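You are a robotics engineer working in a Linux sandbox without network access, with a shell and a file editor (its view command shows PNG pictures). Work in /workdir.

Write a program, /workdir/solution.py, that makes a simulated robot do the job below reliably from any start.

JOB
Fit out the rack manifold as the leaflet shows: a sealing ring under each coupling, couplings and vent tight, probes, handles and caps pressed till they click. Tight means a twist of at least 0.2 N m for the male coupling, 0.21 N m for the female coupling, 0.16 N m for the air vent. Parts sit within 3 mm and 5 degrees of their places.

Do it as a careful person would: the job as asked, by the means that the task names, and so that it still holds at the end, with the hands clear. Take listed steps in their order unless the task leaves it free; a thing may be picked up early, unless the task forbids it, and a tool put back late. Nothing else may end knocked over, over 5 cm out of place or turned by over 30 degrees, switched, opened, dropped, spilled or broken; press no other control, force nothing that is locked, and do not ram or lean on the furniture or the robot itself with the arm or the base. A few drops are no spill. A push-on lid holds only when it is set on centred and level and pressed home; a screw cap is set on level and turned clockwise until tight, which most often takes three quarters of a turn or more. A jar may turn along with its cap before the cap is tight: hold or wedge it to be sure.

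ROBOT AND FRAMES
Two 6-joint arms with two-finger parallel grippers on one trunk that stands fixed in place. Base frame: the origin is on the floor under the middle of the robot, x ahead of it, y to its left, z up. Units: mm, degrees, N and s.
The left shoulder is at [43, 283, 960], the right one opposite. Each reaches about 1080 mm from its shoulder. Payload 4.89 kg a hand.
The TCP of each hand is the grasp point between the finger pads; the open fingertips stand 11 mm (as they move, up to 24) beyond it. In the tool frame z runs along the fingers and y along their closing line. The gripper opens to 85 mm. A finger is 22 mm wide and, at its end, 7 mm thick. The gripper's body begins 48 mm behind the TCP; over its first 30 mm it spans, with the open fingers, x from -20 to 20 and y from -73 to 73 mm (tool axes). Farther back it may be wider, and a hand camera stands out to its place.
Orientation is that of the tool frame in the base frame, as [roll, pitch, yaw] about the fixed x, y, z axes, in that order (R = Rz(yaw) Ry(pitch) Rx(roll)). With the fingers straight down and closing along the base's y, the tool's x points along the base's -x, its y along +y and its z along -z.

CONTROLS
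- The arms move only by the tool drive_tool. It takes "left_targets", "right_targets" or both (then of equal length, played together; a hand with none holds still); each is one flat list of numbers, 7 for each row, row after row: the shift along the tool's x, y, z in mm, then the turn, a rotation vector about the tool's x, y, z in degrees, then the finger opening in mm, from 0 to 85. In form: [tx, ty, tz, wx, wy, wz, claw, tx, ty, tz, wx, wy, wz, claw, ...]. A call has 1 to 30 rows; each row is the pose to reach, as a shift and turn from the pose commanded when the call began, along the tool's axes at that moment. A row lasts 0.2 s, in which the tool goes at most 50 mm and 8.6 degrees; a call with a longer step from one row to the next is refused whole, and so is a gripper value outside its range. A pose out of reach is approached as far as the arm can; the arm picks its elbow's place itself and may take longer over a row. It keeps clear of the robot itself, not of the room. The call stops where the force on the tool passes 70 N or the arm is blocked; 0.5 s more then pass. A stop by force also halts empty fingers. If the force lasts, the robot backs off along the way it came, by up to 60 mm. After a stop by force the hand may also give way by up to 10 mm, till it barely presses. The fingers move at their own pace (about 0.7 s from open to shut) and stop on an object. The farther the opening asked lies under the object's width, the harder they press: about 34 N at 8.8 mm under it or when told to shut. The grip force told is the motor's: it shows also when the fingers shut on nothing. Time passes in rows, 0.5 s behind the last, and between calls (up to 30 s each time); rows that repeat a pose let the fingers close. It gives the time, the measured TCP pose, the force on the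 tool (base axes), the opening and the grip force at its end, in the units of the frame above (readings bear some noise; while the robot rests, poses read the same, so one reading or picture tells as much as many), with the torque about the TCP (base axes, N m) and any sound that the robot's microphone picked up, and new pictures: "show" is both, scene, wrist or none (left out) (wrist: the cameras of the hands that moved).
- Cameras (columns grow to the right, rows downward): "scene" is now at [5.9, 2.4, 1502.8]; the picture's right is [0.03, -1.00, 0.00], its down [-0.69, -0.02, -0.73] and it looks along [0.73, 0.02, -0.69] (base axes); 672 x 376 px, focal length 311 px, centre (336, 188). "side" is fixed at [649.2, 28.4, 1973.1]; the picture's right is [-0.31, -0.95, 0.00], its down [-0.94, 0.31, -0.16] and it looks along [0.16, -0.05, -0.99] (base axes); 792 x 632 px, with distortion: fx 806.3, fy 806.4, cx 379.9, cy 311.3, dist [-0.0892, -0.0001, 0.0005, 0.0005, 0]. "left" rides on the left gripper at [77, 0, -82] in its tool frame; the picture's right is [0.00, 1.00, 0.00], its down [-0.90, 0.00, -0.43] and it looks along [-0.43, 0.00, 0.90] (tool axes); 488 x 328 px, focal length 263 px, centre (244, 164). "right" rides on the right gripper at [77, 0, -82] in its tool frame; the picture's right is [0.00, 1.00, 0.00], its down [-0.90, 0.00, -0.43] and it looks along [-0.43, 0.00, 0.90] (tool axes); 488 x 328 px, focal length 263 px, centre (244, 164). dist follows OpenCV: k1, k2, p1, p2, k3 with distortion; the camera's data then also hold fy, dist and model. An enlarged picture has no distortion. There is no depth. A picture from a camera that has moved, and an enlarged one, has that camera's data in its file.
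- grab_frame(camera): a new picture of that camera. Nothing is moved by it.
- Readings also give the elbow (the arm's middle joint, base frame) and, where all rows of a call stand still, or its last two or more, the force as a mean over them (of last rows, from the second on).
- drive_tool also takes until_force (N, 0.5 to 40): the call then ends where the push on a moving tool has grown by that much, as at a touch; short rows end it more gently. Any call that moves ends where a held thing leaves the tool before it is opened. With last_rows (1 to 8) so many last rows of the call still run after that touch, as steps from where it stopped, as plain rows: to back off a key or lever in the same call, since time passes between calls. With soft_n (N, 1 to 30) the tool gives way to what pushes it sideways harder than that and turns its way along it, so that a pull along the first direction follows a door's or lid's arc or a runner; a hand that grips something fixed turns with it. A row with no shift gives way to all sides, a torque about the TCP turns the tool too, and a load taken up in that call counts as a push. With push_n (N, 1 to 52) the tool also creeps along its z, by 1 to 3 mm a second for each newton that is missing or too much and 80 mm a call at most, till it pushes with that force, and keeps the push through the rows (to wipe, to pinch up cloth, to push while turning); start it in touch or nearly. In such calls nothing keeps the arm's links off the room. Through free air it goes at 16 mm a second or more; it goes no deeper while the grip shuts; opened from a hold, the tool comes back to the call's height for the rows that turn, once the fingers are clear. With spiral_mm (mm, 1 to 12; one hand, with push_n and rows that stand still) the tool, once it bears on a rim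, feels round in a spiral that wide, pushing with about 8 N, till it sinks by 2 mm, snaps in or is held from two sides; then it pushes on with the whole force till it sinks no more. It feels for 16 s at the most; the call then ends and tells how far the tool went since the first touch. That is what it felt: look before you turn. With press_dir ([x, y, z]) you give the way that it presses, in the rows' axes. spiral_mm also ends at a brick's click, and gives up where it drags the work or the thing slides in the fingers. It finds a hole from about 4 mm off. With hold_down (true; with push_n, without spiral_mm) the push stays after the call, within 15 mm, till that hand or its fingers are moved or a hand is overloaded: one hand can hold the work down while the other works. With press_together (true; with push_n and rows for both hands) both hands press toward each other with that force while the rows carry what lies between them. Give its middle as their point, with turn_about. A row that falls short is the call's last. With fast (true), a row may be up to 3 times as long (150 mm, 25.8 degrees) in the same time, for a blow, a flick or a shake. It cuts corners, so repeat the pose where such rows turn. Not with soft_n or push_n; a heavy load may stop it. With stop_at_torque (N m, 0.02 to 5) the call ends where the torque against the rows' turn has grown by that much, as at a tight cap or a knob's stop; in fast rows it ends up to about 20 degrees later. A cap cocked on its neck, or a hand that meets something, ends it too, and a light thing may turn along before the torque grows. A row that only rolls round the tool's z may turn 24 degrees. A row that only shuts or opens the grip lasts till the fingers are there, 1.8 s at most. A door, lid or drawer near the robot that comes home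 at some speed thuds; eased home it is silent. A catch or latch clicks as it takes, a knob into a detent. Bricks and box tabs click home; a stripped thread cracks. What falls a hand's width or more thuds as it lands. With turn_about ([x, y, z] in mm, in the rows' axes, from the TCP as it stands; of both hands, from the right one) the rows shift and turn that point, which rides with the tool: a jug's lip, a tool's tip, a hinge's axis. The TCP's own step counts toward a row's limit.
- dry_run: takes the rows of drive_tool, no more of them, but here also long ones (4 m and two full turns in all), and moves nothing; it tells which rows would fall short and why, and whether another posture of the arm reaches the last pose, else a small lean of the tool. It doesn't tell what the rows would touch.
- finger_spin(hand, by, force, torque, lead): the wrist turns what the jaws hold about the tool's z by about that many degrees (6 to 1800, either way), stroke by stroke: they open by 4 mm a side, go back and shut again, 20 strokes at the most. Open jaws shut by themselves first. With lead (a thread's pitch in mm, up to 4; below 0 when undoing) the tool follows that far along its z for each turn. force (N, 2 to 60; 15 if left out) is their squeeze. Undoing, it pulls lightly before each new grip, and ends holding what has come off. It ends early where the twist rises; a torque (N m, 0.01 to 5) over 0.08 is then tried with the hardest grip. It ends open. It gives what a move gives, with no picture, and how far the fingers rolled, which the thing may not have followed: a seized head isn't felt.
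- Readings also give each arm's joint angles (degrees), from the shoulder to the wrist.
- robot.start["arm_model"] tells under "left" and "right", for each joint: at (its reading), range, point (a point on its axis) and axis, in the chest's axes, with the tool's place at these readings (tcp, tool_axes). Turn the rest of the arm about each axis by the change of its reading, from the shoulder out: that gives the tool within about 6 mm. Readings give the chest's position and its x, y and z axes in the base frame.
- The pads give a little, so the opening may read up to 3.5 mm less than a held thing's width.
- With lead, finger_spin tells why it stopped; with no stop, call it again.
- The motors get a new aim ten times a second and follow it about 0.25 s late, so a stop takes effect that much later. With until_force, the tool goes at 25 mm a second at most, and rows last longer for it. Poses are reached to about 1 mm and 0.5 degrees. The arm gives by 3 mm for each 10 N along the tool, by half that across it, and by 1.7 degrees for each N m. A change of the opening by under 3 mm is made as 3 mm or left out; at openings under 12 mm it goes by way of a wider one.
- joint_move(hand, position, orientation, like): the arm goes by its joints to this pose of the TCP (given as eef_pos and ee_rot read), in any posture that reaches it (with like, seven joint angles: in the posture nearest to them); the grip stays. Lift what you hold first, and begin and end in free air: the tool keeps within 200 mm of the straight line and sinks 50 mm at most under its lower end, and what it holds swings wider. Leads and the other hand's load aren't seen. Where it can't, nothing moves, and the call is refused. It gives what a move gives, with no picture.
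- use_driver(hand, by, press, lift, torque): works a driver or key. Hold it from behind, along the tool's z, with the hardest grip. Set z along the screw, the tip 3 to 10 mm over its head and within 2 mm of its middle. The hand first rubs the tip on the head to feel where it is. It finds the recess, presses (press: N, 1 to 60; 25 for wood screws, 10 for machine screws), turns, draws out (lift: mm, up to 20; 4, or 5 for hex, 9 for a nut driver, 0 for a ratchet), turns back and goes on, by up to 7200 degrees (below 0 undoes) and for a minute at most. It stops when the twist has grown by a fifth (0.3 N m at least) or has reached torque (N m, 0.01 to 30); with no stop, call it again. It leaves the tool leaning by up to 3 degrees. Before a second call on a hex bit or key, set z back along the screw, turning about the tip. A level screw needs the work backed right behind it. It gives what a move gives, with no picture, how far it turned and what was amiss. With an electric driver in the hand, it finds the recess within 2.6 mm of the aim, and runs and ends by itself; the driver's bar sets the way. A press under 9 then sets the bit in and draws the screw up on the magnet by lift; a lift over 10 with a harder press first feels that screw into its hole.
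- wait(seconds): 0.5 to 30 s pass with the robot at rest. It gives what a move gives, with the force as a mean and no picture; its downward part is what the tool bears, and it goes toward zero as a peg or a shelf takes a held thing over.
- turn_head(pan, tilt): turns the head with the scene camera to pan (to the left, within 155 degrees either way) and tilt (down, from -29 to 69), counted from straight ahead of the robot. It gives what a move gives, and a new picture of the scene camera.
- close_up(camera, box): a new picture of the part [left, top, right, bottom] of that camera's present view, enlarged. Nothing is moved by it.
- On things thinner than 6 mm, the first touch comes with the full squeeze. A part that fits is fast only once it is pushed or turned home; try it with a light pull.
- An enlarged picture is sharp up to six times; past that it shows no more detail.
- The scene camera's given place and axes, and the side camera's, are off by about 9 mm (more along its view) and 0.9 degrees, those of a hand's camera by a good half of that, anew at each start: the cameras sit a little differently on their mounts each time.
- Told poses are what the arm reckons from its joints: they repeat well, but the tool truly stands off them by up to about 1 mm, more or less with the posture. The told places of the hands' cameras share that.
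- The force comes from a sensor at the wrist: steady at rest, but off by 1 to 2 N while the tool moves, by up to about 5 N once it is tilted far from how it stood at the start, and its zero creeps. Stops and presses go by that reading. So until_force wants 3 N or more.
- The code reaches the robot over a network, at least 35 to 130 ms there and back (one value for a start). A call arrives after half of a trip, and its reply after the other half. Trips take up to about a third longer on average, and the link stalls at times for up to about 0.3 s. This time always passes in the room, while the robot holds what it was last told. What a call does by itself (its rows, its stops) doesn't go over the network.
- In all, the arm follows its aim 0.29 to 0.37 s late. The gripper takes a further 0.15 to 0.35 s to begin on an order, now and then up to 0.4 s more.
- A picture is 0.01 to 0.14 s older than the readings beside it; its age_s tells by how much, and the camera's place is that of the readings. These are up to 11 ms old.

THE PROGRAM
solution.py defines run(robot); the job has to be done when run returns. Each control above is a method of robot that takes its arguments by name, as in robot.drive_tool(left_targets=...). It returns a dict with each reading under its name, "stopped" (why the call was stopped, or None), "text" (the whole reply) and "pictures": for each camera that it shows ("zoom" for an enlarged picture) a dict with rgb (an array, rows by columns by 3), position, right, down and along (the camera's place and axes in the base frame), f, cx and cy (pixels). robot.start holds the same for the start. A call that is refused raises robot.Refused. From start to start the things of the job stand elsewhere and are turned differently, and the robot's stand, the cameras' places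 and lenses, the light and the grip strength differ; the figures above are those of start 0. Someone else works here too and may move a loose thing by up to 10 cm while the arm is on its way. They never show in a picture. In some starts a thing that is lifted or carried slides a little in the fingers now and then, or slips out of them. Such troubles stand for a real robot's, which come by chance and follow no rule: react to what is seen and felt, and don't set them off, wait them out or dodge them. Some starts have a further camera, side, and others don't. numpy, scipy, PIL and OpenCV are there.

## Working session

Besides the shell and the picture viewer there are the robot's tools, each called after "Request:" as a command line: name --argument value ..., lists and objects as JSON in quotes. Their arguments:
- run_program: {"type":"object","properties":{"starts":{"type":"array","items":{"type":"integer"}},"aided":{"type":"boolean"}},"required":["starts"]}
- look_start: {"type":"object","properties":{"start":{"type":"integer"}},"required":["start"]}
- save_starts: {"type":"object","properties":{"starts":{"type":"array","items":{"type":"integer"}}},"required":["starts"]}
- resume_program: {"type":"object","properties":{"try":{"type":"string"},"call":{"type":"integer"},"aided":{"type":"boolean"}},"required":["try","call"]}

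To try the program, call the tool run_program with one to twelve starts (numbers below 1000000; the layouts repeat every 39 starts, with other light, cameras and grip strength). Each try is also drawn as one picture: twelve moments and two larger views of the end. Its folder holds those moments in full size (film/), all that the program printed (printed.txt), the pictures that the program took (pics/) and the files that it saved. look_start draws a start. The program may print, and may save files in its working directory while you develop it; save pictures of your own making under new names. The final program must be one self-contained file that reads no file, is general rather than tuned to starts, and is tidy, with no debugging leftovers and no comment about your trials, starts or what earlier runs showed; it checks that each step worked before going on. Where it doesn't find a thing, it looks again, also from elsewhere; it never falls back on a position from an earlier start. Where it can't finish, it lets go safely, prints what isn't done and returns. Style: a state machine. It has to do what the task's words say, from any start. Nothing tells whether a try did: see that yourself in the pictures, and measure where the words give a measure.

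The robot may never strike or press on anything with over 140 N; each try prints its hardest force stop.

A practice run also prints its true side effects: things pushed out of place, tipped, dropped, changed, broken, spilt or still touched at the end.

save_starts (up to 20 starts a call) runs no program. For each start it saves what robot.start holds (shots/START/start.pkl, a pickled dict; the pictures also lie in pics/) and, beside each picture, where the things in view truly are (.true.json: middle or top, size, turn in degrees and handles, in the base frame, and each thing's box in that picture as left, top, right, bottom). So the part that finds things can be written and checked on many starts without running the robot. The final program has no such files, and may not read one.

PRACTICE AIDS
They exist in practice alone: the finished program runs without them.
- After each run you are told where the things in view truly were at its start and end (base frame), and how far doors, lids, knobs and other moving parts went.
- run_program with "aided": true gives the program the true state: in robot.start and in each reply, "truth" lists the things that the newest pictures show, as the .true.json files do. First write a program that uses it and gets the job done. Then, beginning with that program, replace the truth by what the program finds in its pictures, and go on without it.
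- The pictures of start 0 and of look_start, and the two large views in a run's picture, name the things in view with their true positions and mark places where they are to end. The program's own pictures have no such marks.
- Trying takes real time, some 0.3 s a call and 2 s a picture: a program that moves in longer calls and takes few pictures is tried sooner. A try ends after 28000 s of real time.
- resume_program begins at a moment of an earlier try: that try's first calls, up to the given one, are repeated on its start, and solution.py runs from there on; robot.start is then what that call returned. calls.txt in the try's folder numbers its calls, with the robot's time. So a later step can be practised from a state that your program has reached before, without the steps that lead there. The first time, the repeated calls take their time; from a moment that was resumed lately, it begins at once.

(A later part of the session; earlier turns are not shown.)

```bash
cd /workdir
for s in 0 8 21; do echo == $s; grep SETBACK runs/020_start$s/debug.txt | cut -c1-170; done
```

```text
== 0
 651 SETBACK FIT blue female coupling on the supply bar | the ring for the blue female coupling on the supply bar is not in its seat
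 944 SETBACK LOCATE red handle on the return bar | the manifold has been moved
== 8
 277 SETBACK FIT green small ring on the supply bar | the left arm was stopped: stopped in row 6 (left hand): the held thing left the tool; the commanded pose is now the 
 312 SETBACK FIT green small ring on the supply bar | the fingers did not close on the green small ring
 332 SETBACK FIT green small ring on the supply bar | the fingers did not close on the green small ring
 399 SETBACK FIT green small ring on the supply bar | the fingers did not close on the green small ring
 418 SETBACK FIT green small ring on the supply bar | the fingers did not close on the green small ring
 437 SETBACK FIT green small ring on the supply bar | the fingers did not close on the green small ring
 521 SETBACK FIT green small ring on the supply bar | the fingers did not close on the green small ring
 544 SETBACK FIT green small ring on the supply bar | the fingers did not close on the green small ring
 596 SETBACK PLAN orange large ring on the return bar | there is no way to get at what is needed for the orange large ring on the return bar
 613 SETBACK PLAN orange large ring on the return bar | there is no way to get at what is needed for the orange large ring on the return bar
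 630 SETBACK PLAN orange large ring on the return bar | there is no way to get at what is needed for the orange large ring on the return bar
 715 SETBACK PLAN orange large ring on the return bar | there is no way to get at what is needed for the orange large ring on the return bar
 732 SETBACK PLAN orange large ring on the return bar | there is no way to get at what is needed for the orange large ring on the return bar
 749 SETBACK PLAN orange large ring on the return bar | there is no way to get at what is needed for the orange large ring on the return bar
 832 SETBACK PLAN orange large ring on the return bar | there is no way to get at what is needed for the orange large ring on the return bar
 851 SETBACK PLAN orange large ring on the return bar | there is no way to get at what is needed for the orange large ring on the return bar
 868 SETBACK PLAN orange large ring on the return bar | there is no way to get at what is needed for the orange large ring on the return bar
 952 SETBACK PLAN orange large ring on the return bar | there is no way to get at what is needed for the orange large ring on the return bar
1371 SETBACK FIT white probe on the supply bar | the white probe is not where it was
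1980 SETBACK LOCATE red small cap on the return bar | the red small cap on the return bar does not come any nearer to being fitted
1980 SETBACK LOCATE red small cap on the return bar | the red small cap on the return bar does not come any nearer to being fitted
1980 SETBACK LOCATE red small cap on the return bar | the red small cap on the return bar does not come any nearer to being fitted
2063 SETBACK LOCATE red small cap on the return bar | the red small cap on the return bar does not come any nearer to being fitted
2063 SETBACK LOCATE red small cap on the return bar | the red small cap on the return bar does not come any nearer to being fitted
2063 SETBACK LOCATE red small cap on the return bar | the red small cap on the return bar does not come any nearer to being fitted
2125 SETBACK LOCATE red small cap on the return bar | the red small cap on the return bar does not come any nearer to being fitted
2125 SETBACK LOCATE red small cap on the return bar | the red small cap on the return bar does not come any nearer to being fitted
2125 SETBACK LOCATE red small cap on the return bar | the red small cap on the return bar does not come any nearer to being fitted
2188 SETBACK LOCATE red small cap on the return bar | the red small cap on the return bar does not come any nearer to being fitted
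== 21
 812 SETBACK MOVE_PART white probe on the return bar | the fingers did not close on the white probe
 829 SETBACK MOVE_PART white probe on the return bar | the fingers did not close on the white probe
 847 SETBACK MOVE_PART white probe on the return bar | the fingers did not close on the white probe
 927 SETBACK MOVE_PART white probe on the return bar | the fingers did not close on the white probe
1518 SETBACK LOCATE blue handle on the supply bar | the blue handle on the supply bar does not come any nearer to being fitted
1519 SETBACK LOCATE blue handle on the supply bar | the blue handle on the supply bar does not come any nearer to being fitted
1519 SETBACK LOCATE blue handle on the supply bar | the blue handle on the supply bar does not come any nearer to being fitted
1569 SETBACK LOCATE blue handle on the supply bar | the blue handle on the supply bar does not come any nearer to being fitted
1569 SETBACK LOCATE blue handle on the supply bar | the blue handle on the supply bar does not come any nearer to being fitted
1569 SETBACK LOCATE blue handle on the supply bar | the blue handle on the supply bar does not come any nearer to being fitted
1624 SETBACK LOCATE blue handle on the supply bar | the blue handle on the supply bar does not come any nearer to being fitted
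1624 SETBACK LOCATE blue handle on the supply bar | the blue handle on the supply bar does not come any nearer to being fitted
1624 SETBACK LOCATE blue handle on the supply bar | the blue handle on the supply bar does not come any nearer to being fitted
1676 SETBACK LOCATE blue handle on the supply bar | the blue handle on the supply bar does not come any nearer to being fitted
```

View /workdir/runs/020_start0/film.png

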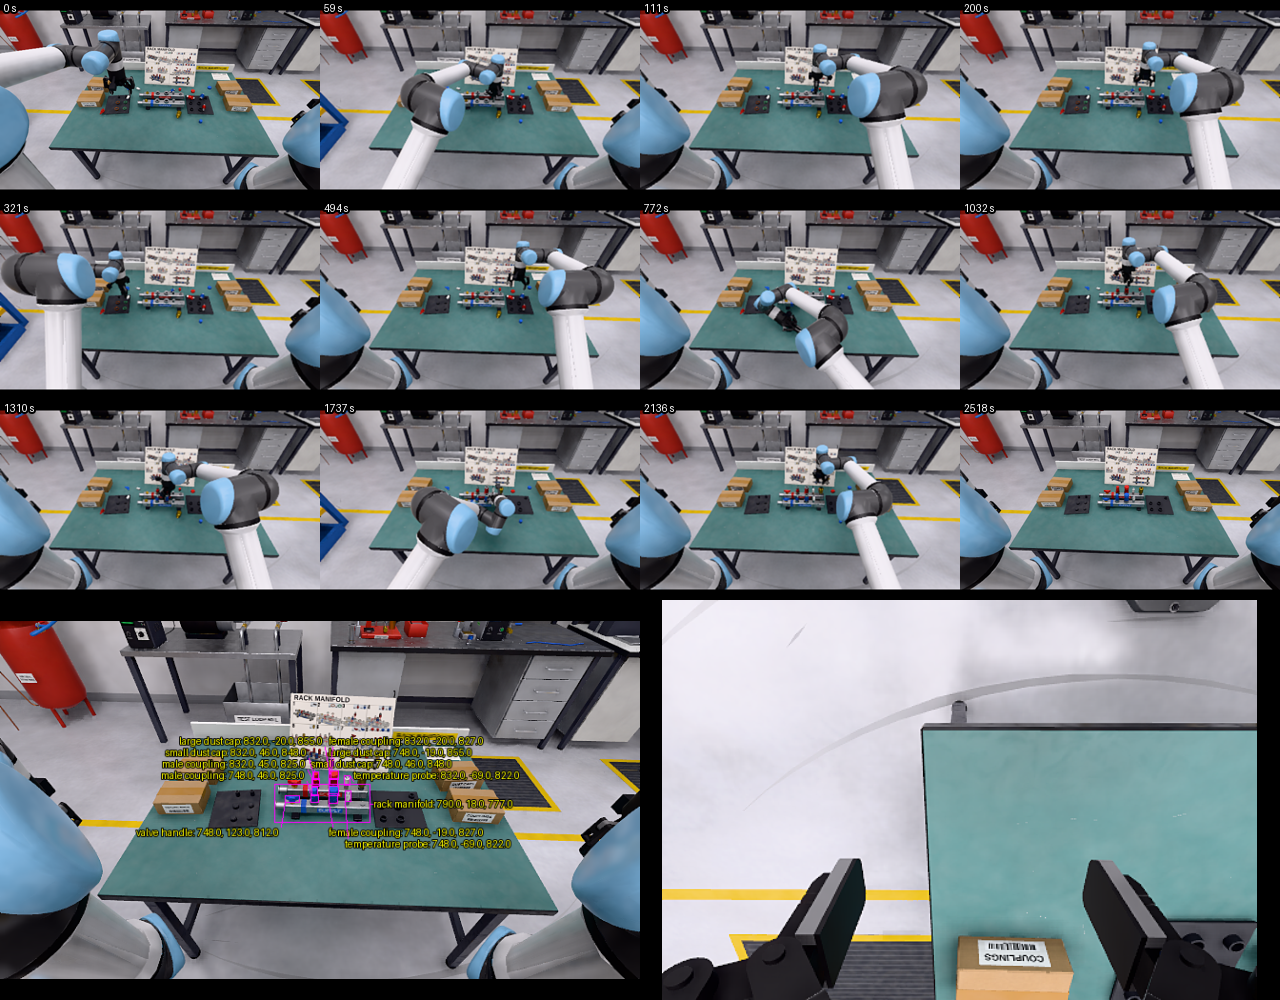

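```bash
cd /workdir && cat src/k_grips.py src/l_handling.py
```

```text
# ---------------------------------------------------------------------------
# Planning how to take a part and where to set it down
# ---------------------------------------------------------------------------

@dataclass
class Pick:
    """The grip is the tool's pose in the part's frame; the hand comes in and leaves along the way out."""
    hold: Hold
    grip: np.ndarray
    opening: float
    way_out: np.ndarray
    cost: float


def spins(step):
    return np.array([flat_pose(0, 0, 0, a) for a in range(0, 360, step)])


@functools.lru_cache(None)
def grips_by(hold, shape):
    """For each direction of the fingers, the grips that meet this hold and nothing wider, with their costs."""
    patch = np.array(list(itertools.product(*(np.arange(-h, h + 0.01, 1.0) for h in hold.half))))
    skin = carried(spins(15)[:4] if hold.is_round else [np.eye(4)], shape.skin(2.0)).reshape(-1, 3) - hold.middle
    wider = skin[abs(skin @ hold.across) > hold.width / 2 + 0.5]
    u, depth = (a.reshape(-1, 1) for a in np.meshgrid(np.arange(-14, 14.1, 2), np.arange(-6, 22.1, 1.5)))
    groups = []
    for angle in range(0, 360, 10):
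        for side in (1,) if hold.is_round else (1, -1):
            R = frame(turn(hold.across, angle) @ np.roll(hold.across, 1), side * hold.across)
            p, w = patch @ R, wider @ R
            touching = (np.minimum(11 - abs(p[:, 0] - u), np.minimum(depth - p[:, 2], 37 - depth + p[:, 2])) / 4).clip(0, 1)
            contact = touching.sum(1) if hold.is_round else 17 * (touching.sum(1) / min(len(patch), 120)).clip(0, 1) ** 2
            blocked = ((abs(w[:, 0] - u) < 12.2) & (depth - w[:, 2] > -1.2)).any(1) | (depth[:, 0] - (skin @ R)[:, 2].min() > 48)
            good = (contact >= 5.5) & ~blocked
            centre = (touching @ patch)[good] / touching.sum(1)[good, None] + hold.middle
            costs = hold.cost + 5 * np.maximum(1 - contact[good] / 17, 0) + norm(centre - shape.middle) / 16
            offsets = np.c_[u, 0 * u, depth - finger_tip(hold.width)][good]
            if good.any():
                groups.append((shifted(pose(hold.middle, R), offsets @ R.T), costs))
    return groups


def any_grips(part, hold):
    """The grips by this hold that come from above, with their costs."""
    up = part.pose[2, :3]
    rolls = flat_pose(0, 0, 0, bearing(up)) @ spins(12) if hold.is_round else np.eye(4)[None]
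    grips, costs = [np.zeros((0, 4, 4))], [np.zeros(0)]
    for group, cost in grips_by(hold, part.shape):
        for roll in rolls:
            _, slope, down = up @ (roll @ group[0])[:3, :3]
            if abs(slope) < 0.45 and down < -0.45:
                grips.append(roll @ group)
                costs.append(cost + (math.degrees(math.acos(-max(down, -1))) / 42) ** 2 + 6 * slope ** 2)
    return np.concatenate(grips), np.concatenate(costs)


def top_grips(part, tips):
    """The grips straight along the part's axis, with the fingertips at this height on it."""
    hold = part.kind.holds[0]
    return spins(10 if hold.is_round else 180) @ fingers_down((0, 0, tips + finger_tip(hold.width)))


def way_out(arm, part, T, opening):
    """A direction in which hand and part can leave this pose, or None."""
    world, others = arm.world, arm.world.known(part)
    inward = unit((arm.base - T[:3, 3]) * (1, 1, 0))
    steps = np.array([0, 3, 7, 12, 18, 26, 36, 48, 60.0])[:, None]
    if arm.room(T[None], opening, others, spacing=9.0, fingers=False).min() < 3:
        return None
    for way in [EZ, -T[:3, 2], unit(EZ + 0.5 * inward)] + [unit(EZ + heading(a)) for a in range(0, 360, 60)]:
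        poses = shifted(T, steps * way)
        load = world.clearance(carried(shifted(part.pose, steps * way), part.shape.skin(4.0)), others, 4.0).min(1)
        if (arm.model.reaches(poses, 5).all() and load.min() > min(load[0], 1.0) - 0.4
                and world.clearance(carried(poses, finger_shape(round(opening)).skin(3.0)), world.known(), 4.0).min() > 0.2
                and arm.room(poses[::2], opening, others, spacing=12.0, fingers=False).min() > 2.5):
            return way
    return None


def best_pick(arm, part, hold, grips, costs, onward, bound=np.inf):
    """The cheapest of these grips that touches nothing else and from which onward(hold, grip) finds a way on."""
    world, others = arm.world, arm.world.known(part)
    poses = part.pose @ grips
    lowest = carried(poses, finger_shape(round(hold.width)).corners)[..., 2].min(-1) - world.level
    usable = arm.model.reaches(poses, 10) & (lowest > 0.25) & np.isfinite(costs)
    grips, poses = grips[usable], poses[usable]
    costs = costs[usable] + 1.5 * np.maximum(2.2 - lowest[usable], 0) + arm.effort(poses) / 8
    best, checks, failures = None, 0, collections.Counter()
    order = np.argsort(costs)
    for batch in np.split(order, range(400, len(order), 400)):
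        if not len(batch) or costs[batch[0]] >= bound or checks > 60:
            break
        options, closed = [], None
        for gap, penalty in ((0, 0), (2.2, 1.6), (3.5, 0.7), (6, 0)):
            tips = finger_shape(round(min(hold.width + 2 * gap, 85))).skin(4.5)
            clear = world.gaps(carried(poses[batch], tips), others, 4.0).min(-1)
            closed = clear if closed is None else closed
            clear = np.minimum(clear, closed + 1)
            batch, clear, closed = batch[clear > 0.4], clear[clear > 0.4], closed[clear > 0.4]
            if not len(batch):
                break
            options += [(costs[k] + penalty + 0.3 * (4 - c) ** 2, k, gap) for k, c in zip(batch, clear) if gap]
        for cost, k, gap in sorted(options):
            direction = tuple(np.round(grips[k, :3, 1:3], 2).ravel())
            if cost >= bound or checks > 60:
                break
            if failures[direction] < 3:
                opening = min(hold.width + 2 * gap, 85)
                further = onward(hold, grips[k])
                way = way_out(arm, part, poses[k], opening) if further is not None else None
                checks += further is not None
                failures[direction] += 1 if way is None else 3
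                if way is not None and cost + further < bound:
                    best = Pick(hold, grips[k], opening, way, cost + further)
                    bound = best.cost
    return best


def free_spots(arms, part):
    """Places on the bare table where these arms have room to work, the best first, with their costs."""
    world = arms[0].world
    spots = np.array([(x, y, world.level) for x in np.arange(420, 1000, 20.0) for y in np.arange(-500, 501, 20.0)])
    spots = spots[world.on_table(spots, 70)]
    room = world.gaps(spots + 8 * EZ, world.known(part) + world.reserved, 150.0)
    spans = np.array([arm.span(spots) for arm in arms])
    costs = ((150 - room) / 55) ** 2 + (((spans - 600) / 130) ** 2).max(0) + norm(spots - world.manifold.middle) / 400
    costs[(room < 45) | (spans.max(0) > 870)] = np.inf
    chosen = []
    for k in np.argsort(costs):
        if np.isfinite(costs[k]) and len(chosen) < 5 and all(norm(spots[k] - spot) > 70 for spot, _ in chosen):
            chosen.append((spots[k], costs[k]))
    return chosen


def lying_up(part, grip):
    """The direction in the part that points up once it is laid down from this grip."""
    if part.kind is HANDLE:
        return -EY if grip[1, 2] > 0 else EY
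    return unit(-grip[:3, 2] * (1, 1, 0) + 1e-6 * grip[:3, 0])


def best_place(arm, part, hold, grip, up, spots, start):
    """The tool's pose, and its cost, that sets the part down on a free spot with this direction of it up."""
    if up @ grip[:3, 2] > -0.25 or abs(up @ grip[:3, 1]) > 0.3 or not spots:
        return None
    world, others = arm.world, arm.world.known(part)
    rest = frame(up, np.roll(up, 1) + (0.1, 0.2, 0.3)).T
    height = -((part.shape.corners - part.shape.middle) @ up).min()
    held = spins(15) @ pose((0, 0, height), rest) @ pose(-part.shape.middle) @ grip
    opening = min(hold.width + 14, 85)
    if min(carried(held[0], s.corners)[:, 2].min() - margin for s, margin in (
            (finger_shape(round(hold.width)), 0.8), (link_shape(round(opening)), 4), (hand_shape(), 6))) < 0:
        return None
    poses = np.concatenate([shifted(held, spot) for spot, _ in spots])
    costs = np.repeat([cost - spots[0][1] for _, cost in spots], len(held)) + arm.effort(poses, start) / 3
    costs += (np.maximum(abs(arm.model.solve(poses)[0][:, 4] - 90) - 35, 0) / 20) ** 2
    usable = np.flatnonzero(arm.model.reaches(poses, 25) & arm.model.reaches(shifted(poses, 70 * EZ), 15))
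    for k in usable[np.argsort(costs[usable])][:40]:
        if arm.room(poses[k][None], opening, others, spacing=16.0, table=False).min() > 12:
            return poses[k], costs[k]
    return None


def plan_move(arm, part, stand, spots):
    """A pick from which the part can be stood up, or else laid down, on one of the spots."""
    best = None

    def onward(hold, grip):
        place = best_place(arm, part, hold, grip, EZ if stand else lying_up(part, grip), spots, part.pose @ grip)
        return None if place is None else place[1] / 3

    for hold in part.kind.holds:
        grips, costs = any_grips(part, hold)
        if stand:
            lean = np.degrees(np.arccos(-grips[:, 2, 2].clip(-1, 1)))
            costs = np.where((lean < 75) & (abs(grips[:, 2, 1]) < 0.1), costs + (lean / 50) ** 2, np.inf)
        best = best_pick(arm, part, hold, grips, costs, onward, best.cost if best else np.inf) or best
    return best


def best_fit(arm, part, hold, grip, seats, start):
    """Among the part's seated poses, the tool pose that is free, and its cost."""
    others, opening = arm.world.known(part), min(hold.width + 10, 85)
    poses = seats @ grip
    costs = arm.effort(poses, start) / 3 + (np.maximum(abs(arm.model.solve(poses)[0][:, 4] - 90) - 35, 0) / 20) ** 2
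    usable = np.flatnonzero(arm.model.reaches(poses, 4) & arm.model.reaches(shifted(poses, 35 * EZ), 3))
    best = None
    for k in usable[np.argsort(costs[usable])]:
        if best and costs[k] > best[1]:
            break
        room = arm.room(shifted(poses[k], np.outer((0, 15, 35), EZ)), opening, others, spacing=7.0, fingers=False).min()
        tips = arm.world.gaps(apply(poses[k], finger_shape(round(opening)).skin(3.0)), others, 6.0).min()
        cost = costs[k] + max(12 - room, 0) / 3
        if room > 4 and tips > 0.8 and (best is None or cost < best[1]):
            best = poses[k], cost
    return best


def seats_of(world, job, hold, grip):
    """The poses in which the part may end in its place; a ring is let go with the fingertips just over the lip."""
    seat = world.manifold.pose @ job.seat
    if job.kind in RINGS:
        seat = shifted(seat, (job.mouth - job.home + max(0.7 + finger_tip(hold.width) - grip[2, 3], 0.3)) * EZ)
    return seat @ spins(10 if hold.is_round else 180)


def plan_fitting(arm, job, part):
    """A pick from which the part can go straight into its place: slanted for a probe, else along its axis."""
    hold, rise = part.kind.holds[0], part.pose[2, 2]

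    def onward(hold, grip):
        fit = best_fit(arm, part, hold, grip, seats_of(arm.world, job, hold, grip), part.pose @ grip)
        return None if fit is None else fit[1] / 3

    if part.kind is PROBE and abs(rise) < 0.002:
        grips, costs = any_grips(part, hold)
        lean = np.degrees(np.arccos(-grips[:, 2, 2].clip(-1, 1)))
        lowest = carried(grips, finger_shape(round(hold.width)).corners)[..., 2].min(-1)
        costs = np.where((lean < 65) & (lowest > hold.middle[2] - hold.half[2] + 1), costs + (lean / 50) ** 2, np.inf)
    elif rise > (0.5 if part.kind in RINGS else 0.9999):
        levels = [top_grips(part, part.kind.tips + higher) for higher in (0, 1.45)]
        grips, costs = np.concatenate(levels), np.repeat((0.0, 3.0), len(levels[0]))
    else:
        return None
    return best_pick(arm, part, hold, grips, costs, onward)


# ---------------------------------------------------------------------------
# Taking parts and setting them down
# ---------------------------------------------------------------------------

def look_before_taking(arm, part):
    """Makes sure that the part is still there; an upright one is measured once more."""
    view = arm.camera.close_up(part.middle, 2 * part.shape.radius + 35)
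    sights = arm.world.sights([view], part.middle, part)
    if not sights or judge(part.shape, part.pose, sights)[1] < 0.3:
        return
    upright = part.pose[2, 2] > 0.9999
    T = refine(part.shape, part.pose, sights, FLAT) if upright else arm.world.settle(part, part.pose, sights)[0]
    quality, seen = judge(part.shape, T, sights)
    moved = norm(view.project(apply(T, part.shape.middle)) - view.project(part.middle)) / view.scale(part.middle)
    if DEBUG: log('  pre-grasp', part.name, 'q %.2f seen %.2f moved %.1f' % (quality, seen, moved), 'turn %.1f' % angle_between(T[:3, 2], part.pose[:3, 2]))
    if quality < 0.25 or moved > 3 or angle_between(T[:3, 2], part.pose[:3, 2]) > 10:
        raise Setback(f"the {part.name} is not where it was")
    if upright and seen > 0.7:
        part.pose = T


def still_holds(arm):
    return arm.load is not None and abs(arm.opening - arm.grip_width) < 4 and arm.reading("finger_force") > 6


def fit_load(part, before, tool, view):
    """The pose of a held part in one picture; it keeps the known pose unless another fits clearly better."""
    sights = [(view, hidden_from(view, apply(before, part.shape.middle), []))]
    closing = tool[:3, 1]
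    axes = frame(before[:3, 2], closing) if abs(before[:3, 2] @ closing) < 0.5 else tool[:3, :3]
    shape = probe("steel") if part.kind is PROBE else part.shape
    coaxial = abs(before[:3, 2] @ tool[:3, 2]) > 0.995
    slack = (2, 0.5, 3, 1.5, 5, 15)
    near = refine(shape, before, sights, (0.4, 0.3, 3, 0.05, 0.05, 15) if coaxial else slack, (2, 1.5, 1), axes)
    far = refine(shape, before, sights, slack, (5, 4, 3, 2, 1.5, 1), axes)
    qualities = [judge(shape, T, sights)[0] for T in (near, far)]
    T = far if qualities[1] > qualities[0] + 0.12 else near
    ends = [(0, 0, 0), (0, 0, part.shape.high[2])]
    shift = norm(view.project(apply(T, ends)) - view.project(apply(before, ends))).max() / view.scale(T[:3, 3])
    if DEBUG: log('  in hand', part.name, 'q %.2f near %.2f far %.2f' % (judge(shape, before, sights)[0], *qualities), 'shift %.1f' % shift, (apply(T, part.shape.middle) - apply(before, part.shape.middle)) @ tool[:3, :3], 'axis', (T[:3, 2] - before[:3, 2]) @ tool[:3, :3] * 57.3); keep('hand', view, part, before, T, tool)
    return T if max(qualities) > 0.3 and shift > 1.7 else before


def measure_load(arm, part):
    """Looks at the held part and brings its pose in the hand up to date; tells whether it had slid."""
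    if not still_holds(arm):
        raise Setback(f"the {part.name} has slipped")
    view = arm.camera.close_up(apply(arm.pose @ arm.load.pose, part.shape.middle), 2 * part.shape.radius + 20)
    tool, before = view.gripper[0].pose, view.gripper.pop().pose
    T = fit_load(part, before, tool, view)
    arm.load.pose = inverse(tool) @ T
    return T is not before


def feel_support(arm, T):
    """Touches the surface under the open fingers; returns how much higher it lies than was thought."""
    world = arm.world
    corners = finger_shape(round(arm.opening)).skin(3.0)
    tips = apply(T, corners[corners[:, 2] > corners[:, 2].max() - 0.1])
    drops = np.arange(-1, 14, 0.1)
    under = world.clearance(tips - drops[:, None, None] * EZ, world.known()).min(1) <= 0
    drop = drops[under.argmax()]
    if under.any() and arm.feel(shifted(T, -(drop + 3) * EZ), 4, 1.2):
        error = arm.pose[2, 3] - T[2, 3] + drop
        if DEBUG: log('  support', 'drop %.1f error %.1f' % (drop, error))
        return error if abs(error) < 3 else 0.0
    return 0.0


def take(arm, part, pick):
    arm.travel(shifted(part.pose @ pick.grip, 60 * pick.way_out), pick.opening)
    look_before_taking(arm, part)
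    T = part.pose @ pick.grip
    above, is_thin = shifted(T, 60 * pick.way_out), part.kind in RINGS
    arm.glide(shifted(T, 40 * pick.way_out))
    if arm.feel(shifted(T, 2 * is_thin * EZ), 7, 5.0):
        if DEBUG: log('  met', arm.pose[:3, 3] - T[:3, 3], arm.force)
        arm.glide(above)
        raise Setback(f"the fingers met something on their way to the {part.name}")
    if is_thin:
        part.pose = shifted(part.pose, feel_support(arm, T) * EZ)
        T = part.pose @ pick.grip
    arm.settle(T)
    width = arm.set_claw(pick.hold.width - (2 if is_thin else 9))
    if DEBUG: log('  grip', part.name, 'width', width, 'of', pick.hold.width, 'force', arm.reading('finger_force'), 'tilt %.0f' % angle_between(T[:3, 2], -EZ), 'cost %.1f' % pick.cost, 'patch on pad', apply(inverse(pick.grip), pick.hold.middle) - (0, 0, finger_tip(pick.hold.width)), 'miss', (arm.pose - T)[:3, 3])
    held = inverse(arm.pose) @ part.pose
    held[1, 3] -= apply(held, pick.hold.middle)[1]
    if not -3.5 < width - pick.hold.width < 2 or arm.reading("finger_force") < 6:
        fault = f"the fingers did not close on the {part.name}"
    else:
        arm.load, arm.grip_width = Thing(part.name, part.shape, held), width
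        before = part.pose
        part.lose(part.middle)
        if not arm.feel(shifted(T, 10 * pick.way_out), 10, 4.0):
            arm.glide(above, step=25.0)
            measure_load(arm, part)
            return
        arm.glide(T)
        arm.load, part.pose, fault = None, before, f"the {part.name} is stuck"
    arm.set_claw(pick.opening)
    arm.glide(above)
    raise Setback(fault)


def let_go(arm, part, gap=7.0):
    """Opens the fingers and takes them straight up, clear of the part."""
    part.pose, arm.load = arm.pose @ arm.load.pose, None
    arm.set_claw(min(arm.opening + 2 * gap, 85))
    top = apply(part.pose, part.shape.corners)[:, 2].max()
    arm.rise(8, 8.0)
    arm.rise(max(top + 32 - arm.aim[2, 3], 10))


def set_down(arm, part, hold, stand, spots):
    """Stands the held part up on one of the spots, or lays it down there."""
    grip = inverse(arm.load.pose)
    ups = [EZ] * stand + [lying_up(part, grip), unit(-grip[:3, 2])]
    place = next(filter(None, (best_place(arm, part, hold, grip, up, spots, arm.aim) for up in ups)), None)
    if place is None:
        raise Setback(f"there is no place to set the {part.name} down")
    T = place[0]
    arm.travel(shifted(T, 35 * EZ))
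    if measure_load(arm, part):
        T = pose(T[:3, 3], (T @ inverse(grip) @ inverse(arm.load.pose))[:3, :3])
        arm.glide(shifted(T, 35 * EZ))
    if arm.feel(shifted(T, 5 * EZ), 7, 5.0) and arm.pose[2, 3] - T[2, 3] > 12:
        arm.rise(30)
        raise Upset(f"something is in the way of the {part.name}")
    touched = arm.feel(shifted(T, -4 * EZ), 3.5, 1.0)
    if DEBUG: log('  set down', part.name, touched, 'dz %.1f' % (arm.pose[2, 3] - T[2, 3]), 'F', arm.force, 'tilt %.0f' % angle_between(T[:3, 2], -EZ), T[:3, 3])
    let_go(arm, part)


def abandon(arm, part):
    """Lowers the held part onto whatever is under it and lets it go there."""
    arm.feel(shifted(arm.aim, (arm.world.level - arm.aim[2, 3]) * EZ), 5, 5.0)
    let_go(arm, part)
    part.lose(part.middle)
```

```bash
cd /workdir && cat src/f_parts.py src/j_survey.py
```

```text
# ---------------------------------------------------------------------------
# The parts and their places on the manifold
# ---------------------------------------------------------------------------

@dataclass(frozen=True)
class Port:
    """A place on the manifold: its top in the manifold's frame, and the rims that show there."""
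    x: float
    y: float
    z: float
    rims: tuple = ()

    @property
    def top(self):
        return np.array([self.x, self.y, self.z])


MALE_PORTS = {c: Port(MALE_X, y, 66.4, ((13.8, 0), (15.45, 0), (9.6, -1.4))) for c, y in BAR_Y.items()}
FEMALE_PORTS = {c: Port(FEMALE_X, y, 66.4, ((16.0, 0), (17.67, 0), (11.7, -1.4))) for c, y in BAR_Y.items()}
WELLS = {c: Port(WELL_X, y, 74.0, ((4.64, 0), (8.03, 0))) for c, y in BAR_Y.items()}
VALVES = {c: Port(VALVE_X, y, 71.0) for c, y in BAR_Y.items()}
VENT_PORT = Port(VENT_X, BAR_Y["red"], 64.0, ((7.85, 0), (12.05, 0)))
RIMMED_PORTS = [*MALE_PORTS.values(), *FEMALE_PORTS.values(), *WELLS.values(), VENT_PORT]

ON_FOOT, ON_SIDE, ON_FLAT, ON_HEAD = np.eye(3), turn(EY, 90), turn(EX, 90), turn(EX, 180)


@dataclass(frozen=True, eq=False)
class Hold:
    """A patch by which two pads can take a part; on a round section it is a line, good from all sides."""
    width: float
    across: np.ndarray
    middle: tuple
    half: tuple
    cost: float = 0.0
    is_round: bool = False


def section(diameter, low, high, cost=0.0):
    return Hold(diameter, EY, (0, 0, (low + high) / 2), (0, 0, (high - low) / 2), cost, True)


def end_faces(length, radius):
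    return Hold(length, EZ, (0, 0, length / 2), (radius, radius, 0), 3.0)


@dataclass(frozen=True, eq=False)
class Kind:
    """Rests are the ways it may lie, each with the headings that look different.

    It is fitted by its first hold, taken from above with the fingertips at the height tips.
    """
    name: str
    build: object
    rests: tuple
    tips: float
    holds: tuple


ALL_ROUND, HALF_ROUND = range(0, 360, 15), range(0, 180, 15)
COUPLING_RESTS = (ON_SIDE, ALL_ROUND), (ON_FOOT, (0, 20, 40)), (ON_HEAD, (0, 20, 40))
CAP_RESTS = (ON_FOOT, (0,)), (ON_SIDE, HALF_ROUND)
HANDLE_RESTS = (ON_FLAT, ALL_ROUND), (ON_FOOT, HALF_ROUND), (ON_HEAD, HALF_ROUND)

SMALL_RING = Kind("small ring", sealing_ring(24.4, 17), ((ON_FOOT, (0,)),), -1.0, (section(24.4, 0, 2.8),))
LARGE_RING = Kind("large ring", sealing_ring(29, 21.3), ((ON_FOOT, (0,)),), -1.0, (section(29, 0, 2.8),))
MALE = Kind("male coupling", male_coupling, COUPLING_RESTS, 27.0,
            (section(22, 25, 37), section(12, 37, 56), section(16.4, 1, 11, 2), end_faces(57, 4)))
FEMALE = Kind("female coupling", female_coupling, COUPLING_RESTS, 28.0,
              (section(28.6, 26, 47), section(24.6, 48, 60, 1), section(20.6, 1, 11, 2), end_faces(61, 8)))
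VENT = Kind("air vent", air_vent, COUPLING_RESTS, 30.0, (section(32, 20.5, 53.5), end_faces(63.5, 4)))
PROBE = Kind("probe", probe, ((ON_SIDE, ALL_ROUND), (ON_FOOT, (0,))), 26.0,
             (section(18, 20, 45), section(12, 46, 55, 1), end_faces(55, 3)))
HANDLE = Kind("handle", valve_handle, HANDLE_RESTS, 3.0,
              (Hold(15, EY, (0, 0, 6.2), (11, 0, 6)), Hold(50, EX, (0, 0, 17), (0, 3.7, 4)),
               Hold(20, EZ, (0, 0, 10), (8, 5, 0), 2)))
SMALL_CAP = Kind("small cap", dust_cap(21, 20), CAP_RESTS, 6.0, (section(21, 0.5, 19.5), end_faces(20, 8)))
LARGE_CAP = Kind("large cap", dust_cap(32, 15), CAP_RESTS, 3.0, (section(32, 0.5, 14.5), end_faces(15, 12)))
RINGS, CAPS = (SMALL_RING, LARGE_RING), (SMALL_CAP, LARGE_CAP)
BORES = {SMALL_CAP: 6.5, LARGE_CAP: 12.5}


class Part(Thing):
    def __init__(self, kind, colour):
        super().__init__(f"{colour} {kind.name}", kind.build(colour))
        self.kind, self.colour = kind, colour
        self.quality = 0.0
        self.seat = self.last_seen = None

    def lose(self, place):
        self.pose, self.seat, self.quality, self.last_seen = None, None, 0.0, place

    def end_for_end(self):
        """The half turn that swaps its ends and leaves its coloured stretch in place."""
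        heights = np.concatenate([piece.corners[:, 2] for piece in self.shape.pieces if piece.paint == self.colour])
        return pose((0, 0, heights.min() + heights.max()), ON_HEAD)

    def resting(self, x, y, level):
        """The poses in which it may rest with its middle over this point."""
        for rest, headings in self.kind.rests:
            height = -((self.shape.corners - self.shape.middle) @ rest[2]).min()
            for yaw in headings:
                yield pose((x, y, level + height), turn(EZ, yaw) @ rest) @ pose(-self.shape.middle)


def make_parts():
    parts = [Part(kind, colour) for kind in (MALE, FEMALE, HANDLE, SMALL_CAP, LARGE_CAP) for colour in BAR_Y]
    pairs = (SMALL_RING, "green"), (LARGE_RING, "orange"), (PROBE, "white")
    return parts + [Part(VENT, "brass")] + [Part(kind, colour) for kind, colour in pairs * 2]


@dataclass(eq=False)
class Job:
    """One part to be fitted. Home and mouth are the heights of its foot when it is fitted and where it enters."""
    kind: Kind
    colour: str
    port: Port
    home: float
    mouth: float
    needs: object = None
    torque: float = 0.0
    pitch: float = 0.0
    part: Part = None
    clicked: bool = False
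    done: bool = False
    setbacks: int = 0
    moves: int = 0
    searches: int = 0
    tries: int = 0

    @property
    def seat(self):
        return pose((self.port.x, self.port.y, self.home))

    @property
    def depth(self):
        return self.mouth - self.home

    def __str__(self):
        return f"{self.colour} {self.kind.name} on the {'return' if self.port.y > 0 else 'supply'} bar"


def make_jobs():
    """The steps in the leaflet's order; threads get one and a half times the twist that counts as tight."""
    small = {c: Job(SMALL_RING, "green", MALE_PORTS[c], 65.0, 66.4) for c in BAR_Y}
    large = {c: Job(LARGE_RING, "orange", FEMALE_PORTS[c], 65.0, 66.4) for c in BAR_Y}
    male = {c: Job(MALE, c, MALE_PORTS[c], 56.5, 65.0, small[c], 1.5 * 0.2, 1.4) for c in BAR_Y}
    female = {c: Job(FEMALE, c, FEMALE_PORTS[c], 56.5, 65.0, large[c], 1.5 * 0.21, 1.8) for c in BAR_Y}
    return [*small.values(), *large.values(), *male.values(), *female.values(),
            Job(VENT, "brass", VENT_PORT, 54.0, 64.0, None, 1.5 * 0.16, 1.4),
            *(Job(PROBE, "white", WELLS[c], 54.2, 74.0) for c in BAR_Y),
            *(Job(HANDLE, c, VALVES[c], 59.2, 71.0) for c in BAR_Y),
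            *(Job(SMALL_CAP, c, MALE_PORTS[c], 98.1, 113.5, male[c]) for c in BAR_Y),
            *(Job(LARGE_CAP, c, FEMALE_PORTS[c], 107.0, 117.5, female[c]) for c in BAR_Y)]


# ---------------------------------------------------------------------------
# Finding the manifold, calibrating the hand cameras on it, and surveying the table
# ---------------------------------------------------------------------------

MARKS = manifold_marks()


def spot_manifold(world, views):
    """The manifold's pose by its coloured bands and valves, and how well they match."""
    band = MARKS.pieces[0].middle
    shifts = level_shifts(12, 3.0)
    results = [(None, 0.0)]
    for view in views:
        patches = {}
        for colour in BAR_Y:
            _, _, stats, centres = cv2.connectedComponentsWithStats((view.contrasts[colour] > 0.5).astype(np.uint8))
            points = view.on_level(centres[1:], world.level + BAR_TOP)
            sizes = stats[1:, cv2.CC_STAT_AREA] / np.array([view.scale(p) for p in points]) ** 2
            patches[colour] = points[world.on_table(points, 0) & (sizes > 120)] if len(points) else []
        for red, blue in itertools.product(patches["red"], patches["blue"]):
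            if abs(norm(red - blue) - 2 * BAR_Y["red"]) < 28:
                sights = [(v, hidden_from(v, red, [])) for v in views if v.shows((red + blue) / 2)]
                starts = [pose(red, turn(EZ, bearing(red - blue) - 90 + yaw)) @ pose(-band) for yaw in range(-20, 21, 4)]
                for score, T in search(MARKS, [shifted(T, (world.level - T[2, 3]) * EZ) for T in starts], shifts, sights, 1):
                    results.append((refine(MARKS, T, sights, FLAT), score))
    return max(results, key=lambda r: r[1])


def sight_ports(arm, ports, reach):
    """Close-ups of the ports in view, as (view, port, pixel of its middle)."""
    world, found = arm.world, []
    for port in ports:
        centre = world.place(port)
        if arm.camera.outlook().shows(centre, 25):
            view = arm.camera.close_up(centre, 2 * (port.rims[1][0] + reach) + 8)
            at, support = find_rims(view, centre, port.rims, reach, hidden_from(view, centre, world.known(world.manifold)))
            if support > 0.4:
                found.append((view, port, view.project(at)))
    return found


def solve_mount(arm, sightings):
    """Fits the camera's mount and the manifold's pose to the sightings; returns the typical miss in mm."""
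    world = arm.world
    before = world.manifold.pose

    def misses(x):
        mount, T = twist(x[:6]), before @ flat_pose(*x[6:])
        out = []
        for view, port, pixel in sightings:
            view.mount, point = mount, apply(T, port.top)
            out.append((view.project(point) - pixel) / view.scale(point))
        return np.concatenate(out)

    slack = np.array([6, 6, 12, 0.7, 0.7, 0.7, 30, 30, 0.01, 5])
    fit = least_squares(lambda x: np.r_[misses(x), 0.15 * x / slack], np.r_[untwist(arm.camera.mount), np.zeros(4)],
                        loss="soft_l1", f_scale=0.3)
    arm.camera.mount = twist(fit.x[:6])
    world.move_manifold(before @ flat_pose(*fit.x[6:]))
    return float(np.percentile(abs(misses(fit.x)), 80))


def find_manifold(arm):
    """Looks at the place where the manifold should be and finds its rough pose."""
    world, eyes = arm.world, []
    for distance in (330, 420):
        view = arm.look(apply(world.manifold.pose, MARKS.middle * (0.5, 1, 1)), distance, 0.9 * distance, eyes)
        T, score = spot_manifold(world, [view])
        if score > 0.35:
            world.move_manifold(T)
            return view
        eyes.append(view.eye)
    raise Setback(f"the {arm.name} camera does not see the manifold")


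def fingertips_on(arm, point):
    """The handiest pose with the closed fingertips on this point, or None."""
    poses = shifted(spins(15) @ fingers_down(finger_tip(0) * EZ), point)
    usable = poses[arm.model.reaches(shifted(poses, 22 * EZ), 3)]
    for T in sorted(usable, key=arm.effort):
        if arm.room([T], 0, arm.world.known(), spacing=7.0, fingers=False) > 6:
            return T
    return None


def touch_down(arm, T, give):
    """Lowers the fingertips from over this pose; returns how much higher than it they touched."""
    arm.settle(shifted(T, give * EZ))
    if not arm.feel(shifted(T, -give * EZ), 4, 1.2):
        return -math.inf
    return arm.pose[2, 3] - T[2, 3]


def touch_level(arm):
    """Takes the table's height from a touch on the manifold; returns the point that was touched."""
    world = arm.world
    for port in [*WELLS.values(), *VALVES.values()]:
        T = fingertips_on(arm, world.place(port))
        if T is not None:
            arm.travel(shifted(T, 22 * EZ), 0)
            error = touch_down(arm, T, 10)
            arm.rise(30)
            if math.isfinite(error):
                world.level += error
                world.move_manifold(shifted(world.manifold.pose, error * EZ))
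                return world.place(port)
    return world.manifold.middle


def touch_table(arm, spot):
    """Feels the table at a free spot, since the arm's reckoning of heights changes with its span."""
    T = fingertips_on(arm, spot)
    if T is not None:
        arm.travel(shifted(T, 22 * EZ), 0)
        error = touch_down(arm, T, 6)
        if DEBUG: log('  table', arm.name, spot, 'error %.1f' % error, arm.heights)
        if abs(error) < 3.5:
            arm.correct(spot, -error * EZ)
        arm.rise(30)


def calibrate(arm):
    """Finds how the hand's camera sits; returns the manifold's pose as this arm has it, and where it was touched."""
    world = arm.world
    arm.camera.balance = colour_balance(find_manifold(arm).rgb)
    spot = min((apply(world.manifold.pose, (x, 0, 66.6)) for x in (0, 30, 60, 90)),
               key=lambda p: abs(arm.span(p) - 700))
    out = unit((spot - arm.base) * (1, 1, 0))
    side = np.cross(EZ, out)
    ports = sorted(RIMMED_PORTS, key=lambda port: norm(world.place(port) - spot))[:5]
    sightings = []
    for ahead, aside, distance, roll, lean in ((0, 0, 150, 0, 0), (0, 55, 150, 100, 0), (-60, 0, 150, 180, 0),
                                               (0, -55, 150, -100, 0), (0, 0, 110, -100, 25), (0, 0, 75, 60, 0)):
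        R = turn(-side, lean) @ frame(-EZ, heading(bearing(side) + roll))
        arm.travel(arm.within_reach(pose(spot + ahead * out + aside * side - distance * R[:, 2], R)), 85)
        sightings += sight_ports(arm, ports, 16 if len(sightings) < 6 else 6)
        if sightings:
            solve_mount(arm, sightings)
    if len(sightings) < 10:
        raise Setback(f"the {arm.name} camera sees too few ports")
    touched = touch_level(arm)
    miss = solve_mount(arm, sightings)
    if DEBUG: log('calibrated', arm.name, len(sightings), 'miss %.2f' % miss, untwist(arm.camera.mount), 'level %.1f' % world.level, world.manifold.pose[:3, 3], '%.2f' % bearing(world.manifold.pose[:3, 0]))
    if miss > 0.8:
        raise Setback(f"the {arm.name} camera's calibration does not add up")
    return world.manifold.pose, touched


def reconcile(world, findings):
    """Brings both arms' reckonings to one frame, halfway between them, unless the manifold was moved meanwhile."""
    first, second = (T for T, _ in findings.values())
    stayed = norm((first - second)[:2, 3]) < 5
    common = blend(first, second, 0.5) if stayed else shifted(second, (first - second)[2, 3] / 2 * EZ)
    for arm, (T, touched) in findings.items():
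        arm.correct(touched, (common - T)[:3, 3] * (stayed, stayed, 1))
    world.level = common[2, 3]
    world.move_manifold(common)


def overview(arm):
    """Pictures of the arm's half of the table from above."""
    views, middle = [], np.clip(arm.world.manifold.middle[1], -130, 130)
    for k, y in enumerate((90, 290, 490)):
        for x in (610, 790, 970)[::-1 if k % 2 else 1]:
            views.append(arm.look(np.array([x, middle + y * arm.sign, arm.world.level]), 370, 330))
    return views


def mosaic(views, paint, z, low, high, step):
    """How surely the level z has this paint, rows along y and columns along x; NaN where no view shows it."""
    x, y = np.meshgrid(np.arange(low[0], high[0], step), np.arange(low[1], high[1], step))
    points = np.stack([x, y, np.full_like(x, z)], -1)
    total, count = np.zeros(x.shape), np.zeros(x.shape)
    for view in views:
        pixels = view.project(points)
        hand = cover(view, [apply(t.pose, piece.corners) for t in view.gripper for piece in t.shape.pieces], 8)
        weight = ~lookup(hand, pixels, True) * view.rays(pixels)[..., 2] ** 6
        total, count = total + weight * lookup(view.share(paint), pixels), count + weight
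    return np.where(count > 0, total / np.maximum(count, 1e-9), np.nan)


def spot_faces(world, views, paint, height, half, yaws, most, edge_only=False):
    """The poses of up to so many level rectangles of one paint; of a leaning board only the front edge counts."""
    step, rim = 4.0, 14.0
    low, high = world.AREA[0] - 100, world.AREA[1] + 100
    image = np.nan_to_num(mosaic(views, paint, world.level + height, low, high, step) * 2 - 1).astype(np.float32)
    span = np.arange(-int((norm(half) + 2 * rim) / step), int((norm(half) + 2 * rim) / step) + 1) * step
    grid = np.stack([*np.meshgrid(span, span), np.zeros((len(span),) * 2)], -1)
    scores = []
    for yaw in yaws:
        local = (grid @ turn(EZ, yaw))[..., :2]
        outside = (abs(local) - half).max(-1)
        ring = (outside / step + 0.5).clip(0, 1) * (outside < rim) * ~(edge_only & (local[..., 0] > 0))
        face = (0.5 - outside / step).clip(0, 1) * np.where(outside > -rim, 1, 0.3)
        scores.append(cv2.filter2D(image, -1, 0.6 * face / face.sum() - 0.4 * ring / ring.sum(), borderType=cv2.BORDER_CONSTANT))
    scores, found = np.array(scores), []
    while len(found) < most and scores.max() > 0.5:
        k, row, column = np.unravel_index(scores.argmax(), scores.shape)
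        found.append(flat_pose(low[0] + column * step, low[1] + row * step, world.level, yaws[k]))
        rows, columns = np.ogrid[:scores.shape[1], :scores.shape[2]]
        scores[:, np.hypot(rows - row, columns - column) * step < 1.8 * min(half)] = 0
    return found


def find_fixtures(world, views):
    """Finds the trays, the cartons and the leaflet."""
    def fitted(name, shape, T):
        sights = [(v, hidden_from(v, T[:3, 3], [world.manifold])) for v in views if v.shows(apply(T, shape.corners)).mean() > 0.3]
        outline = Shape(shape.pieces[0])
        return Thing(name, shape, refine(outline, T, sights, FLAT, (8, 6, 4, 3)))

    rows, columns = np.nonzero(ndimage.binary_opening(mosaic(views, "table", world.level, *world.AREA, 5.0) > 0.5, iterations=3))
    world.table = ConvexHull(world.AREA[0] + 5.0 * np.c_[columns, rows]).equations
    quarter = np.arange(-45, 45, 3.0)
    trays = sorted(spot_faces(world, views, "black", 10, (95, 87), quarter, 2), key=lambda T: -T[1, 3])
    world.fixtures = [fitted("tray", RING_TRAY if T[1, 3] > world.manifold.middle[1] else SOCKET_TRAY, T) for T in trays]
    world.fixtures += [fitted("carton", CARTON, T) for T in spot_faces(world, views, "tan", 63, CARTON.high[:2], quarter, 4)]
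    world.fixtures += [Thing("leaflet", LEAFLET, T @ pose((-20, 0, 0)))
                       for T in spot_faces(world, views, "white", 0, (20, 210), np.arange(-20, 20.1, 1.0), 1, True)]


def inspect(arm, point):
    """Looks closely at a place from two sides and takes stock of the parts there."""
    world, views = arm.world, []
    for _ in range(2):
        arm.travel(arm.vantage(point, 235, [view.eye for view in views[:1]], world.loose()), 85)
        whole = arm.camera.picture()
        for thing in world.displaced(whole):
            raise Upset(f"the {thing.name} has been moved")
        spots = [part.middle for part in world.loose() if part.pose is not None and norm(part.middle - point) < 70]
        spots += [spot for colour in world.MISTAKEN_FOR for _, spot, _ in world.strays(whole, colour) if norm(spot - point) < 125]
        taken = []
        for spot in sorted([point] + spots, key=lambda p: norm(p - point))[:9]:
            if whole.shows(spot, 25) and not any(view.shows(spot, 34 * view.scale(spot)) for view in taken):
                taken.append(arm.camera.close_up(spot, 115))
        views += taken
    world.take_stock(views)
    return views


def leads(world, views):
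    """Places where the views show something that may be one of the missing parts, the likeliest first."""
    colours = {part.colour for part in world.loose() if part.pose is None}
    found = [(size, spot, colour) for view in views for colour in colours for size, spot, _ in world.strays(view, colour)]
    votes = [sum(min(size, 300) for size, other, paint in found if paint == colour and norm(other - spot) < 20)
             / max(sum(view.shows(spot, 20) for view in views), 1) for _, spot, colour in found]
    return [found[k][1] for k in np.argsort(votes)[::-1]]


def hiding_places(world):
    """Places that the overview shows badly: round the manifold and the cartons, and the table's near side."""
    spots = [apply(world.manifold.pose, (x, y, 0)) for x in (-100, 100) for y in (-70, 70)]
    spots += [apply(carton.pose, (x, 0, 0)) for carton in world.fixtures if carton.name == "carton" for x in (-90, 90)]
    spots += [np.array([world.AREA[0, 0] + 60, y, world.level]) for y in (-450, -150, 150, 450)]
    return sorted(spots, key=lambda spot: spot[1])
```

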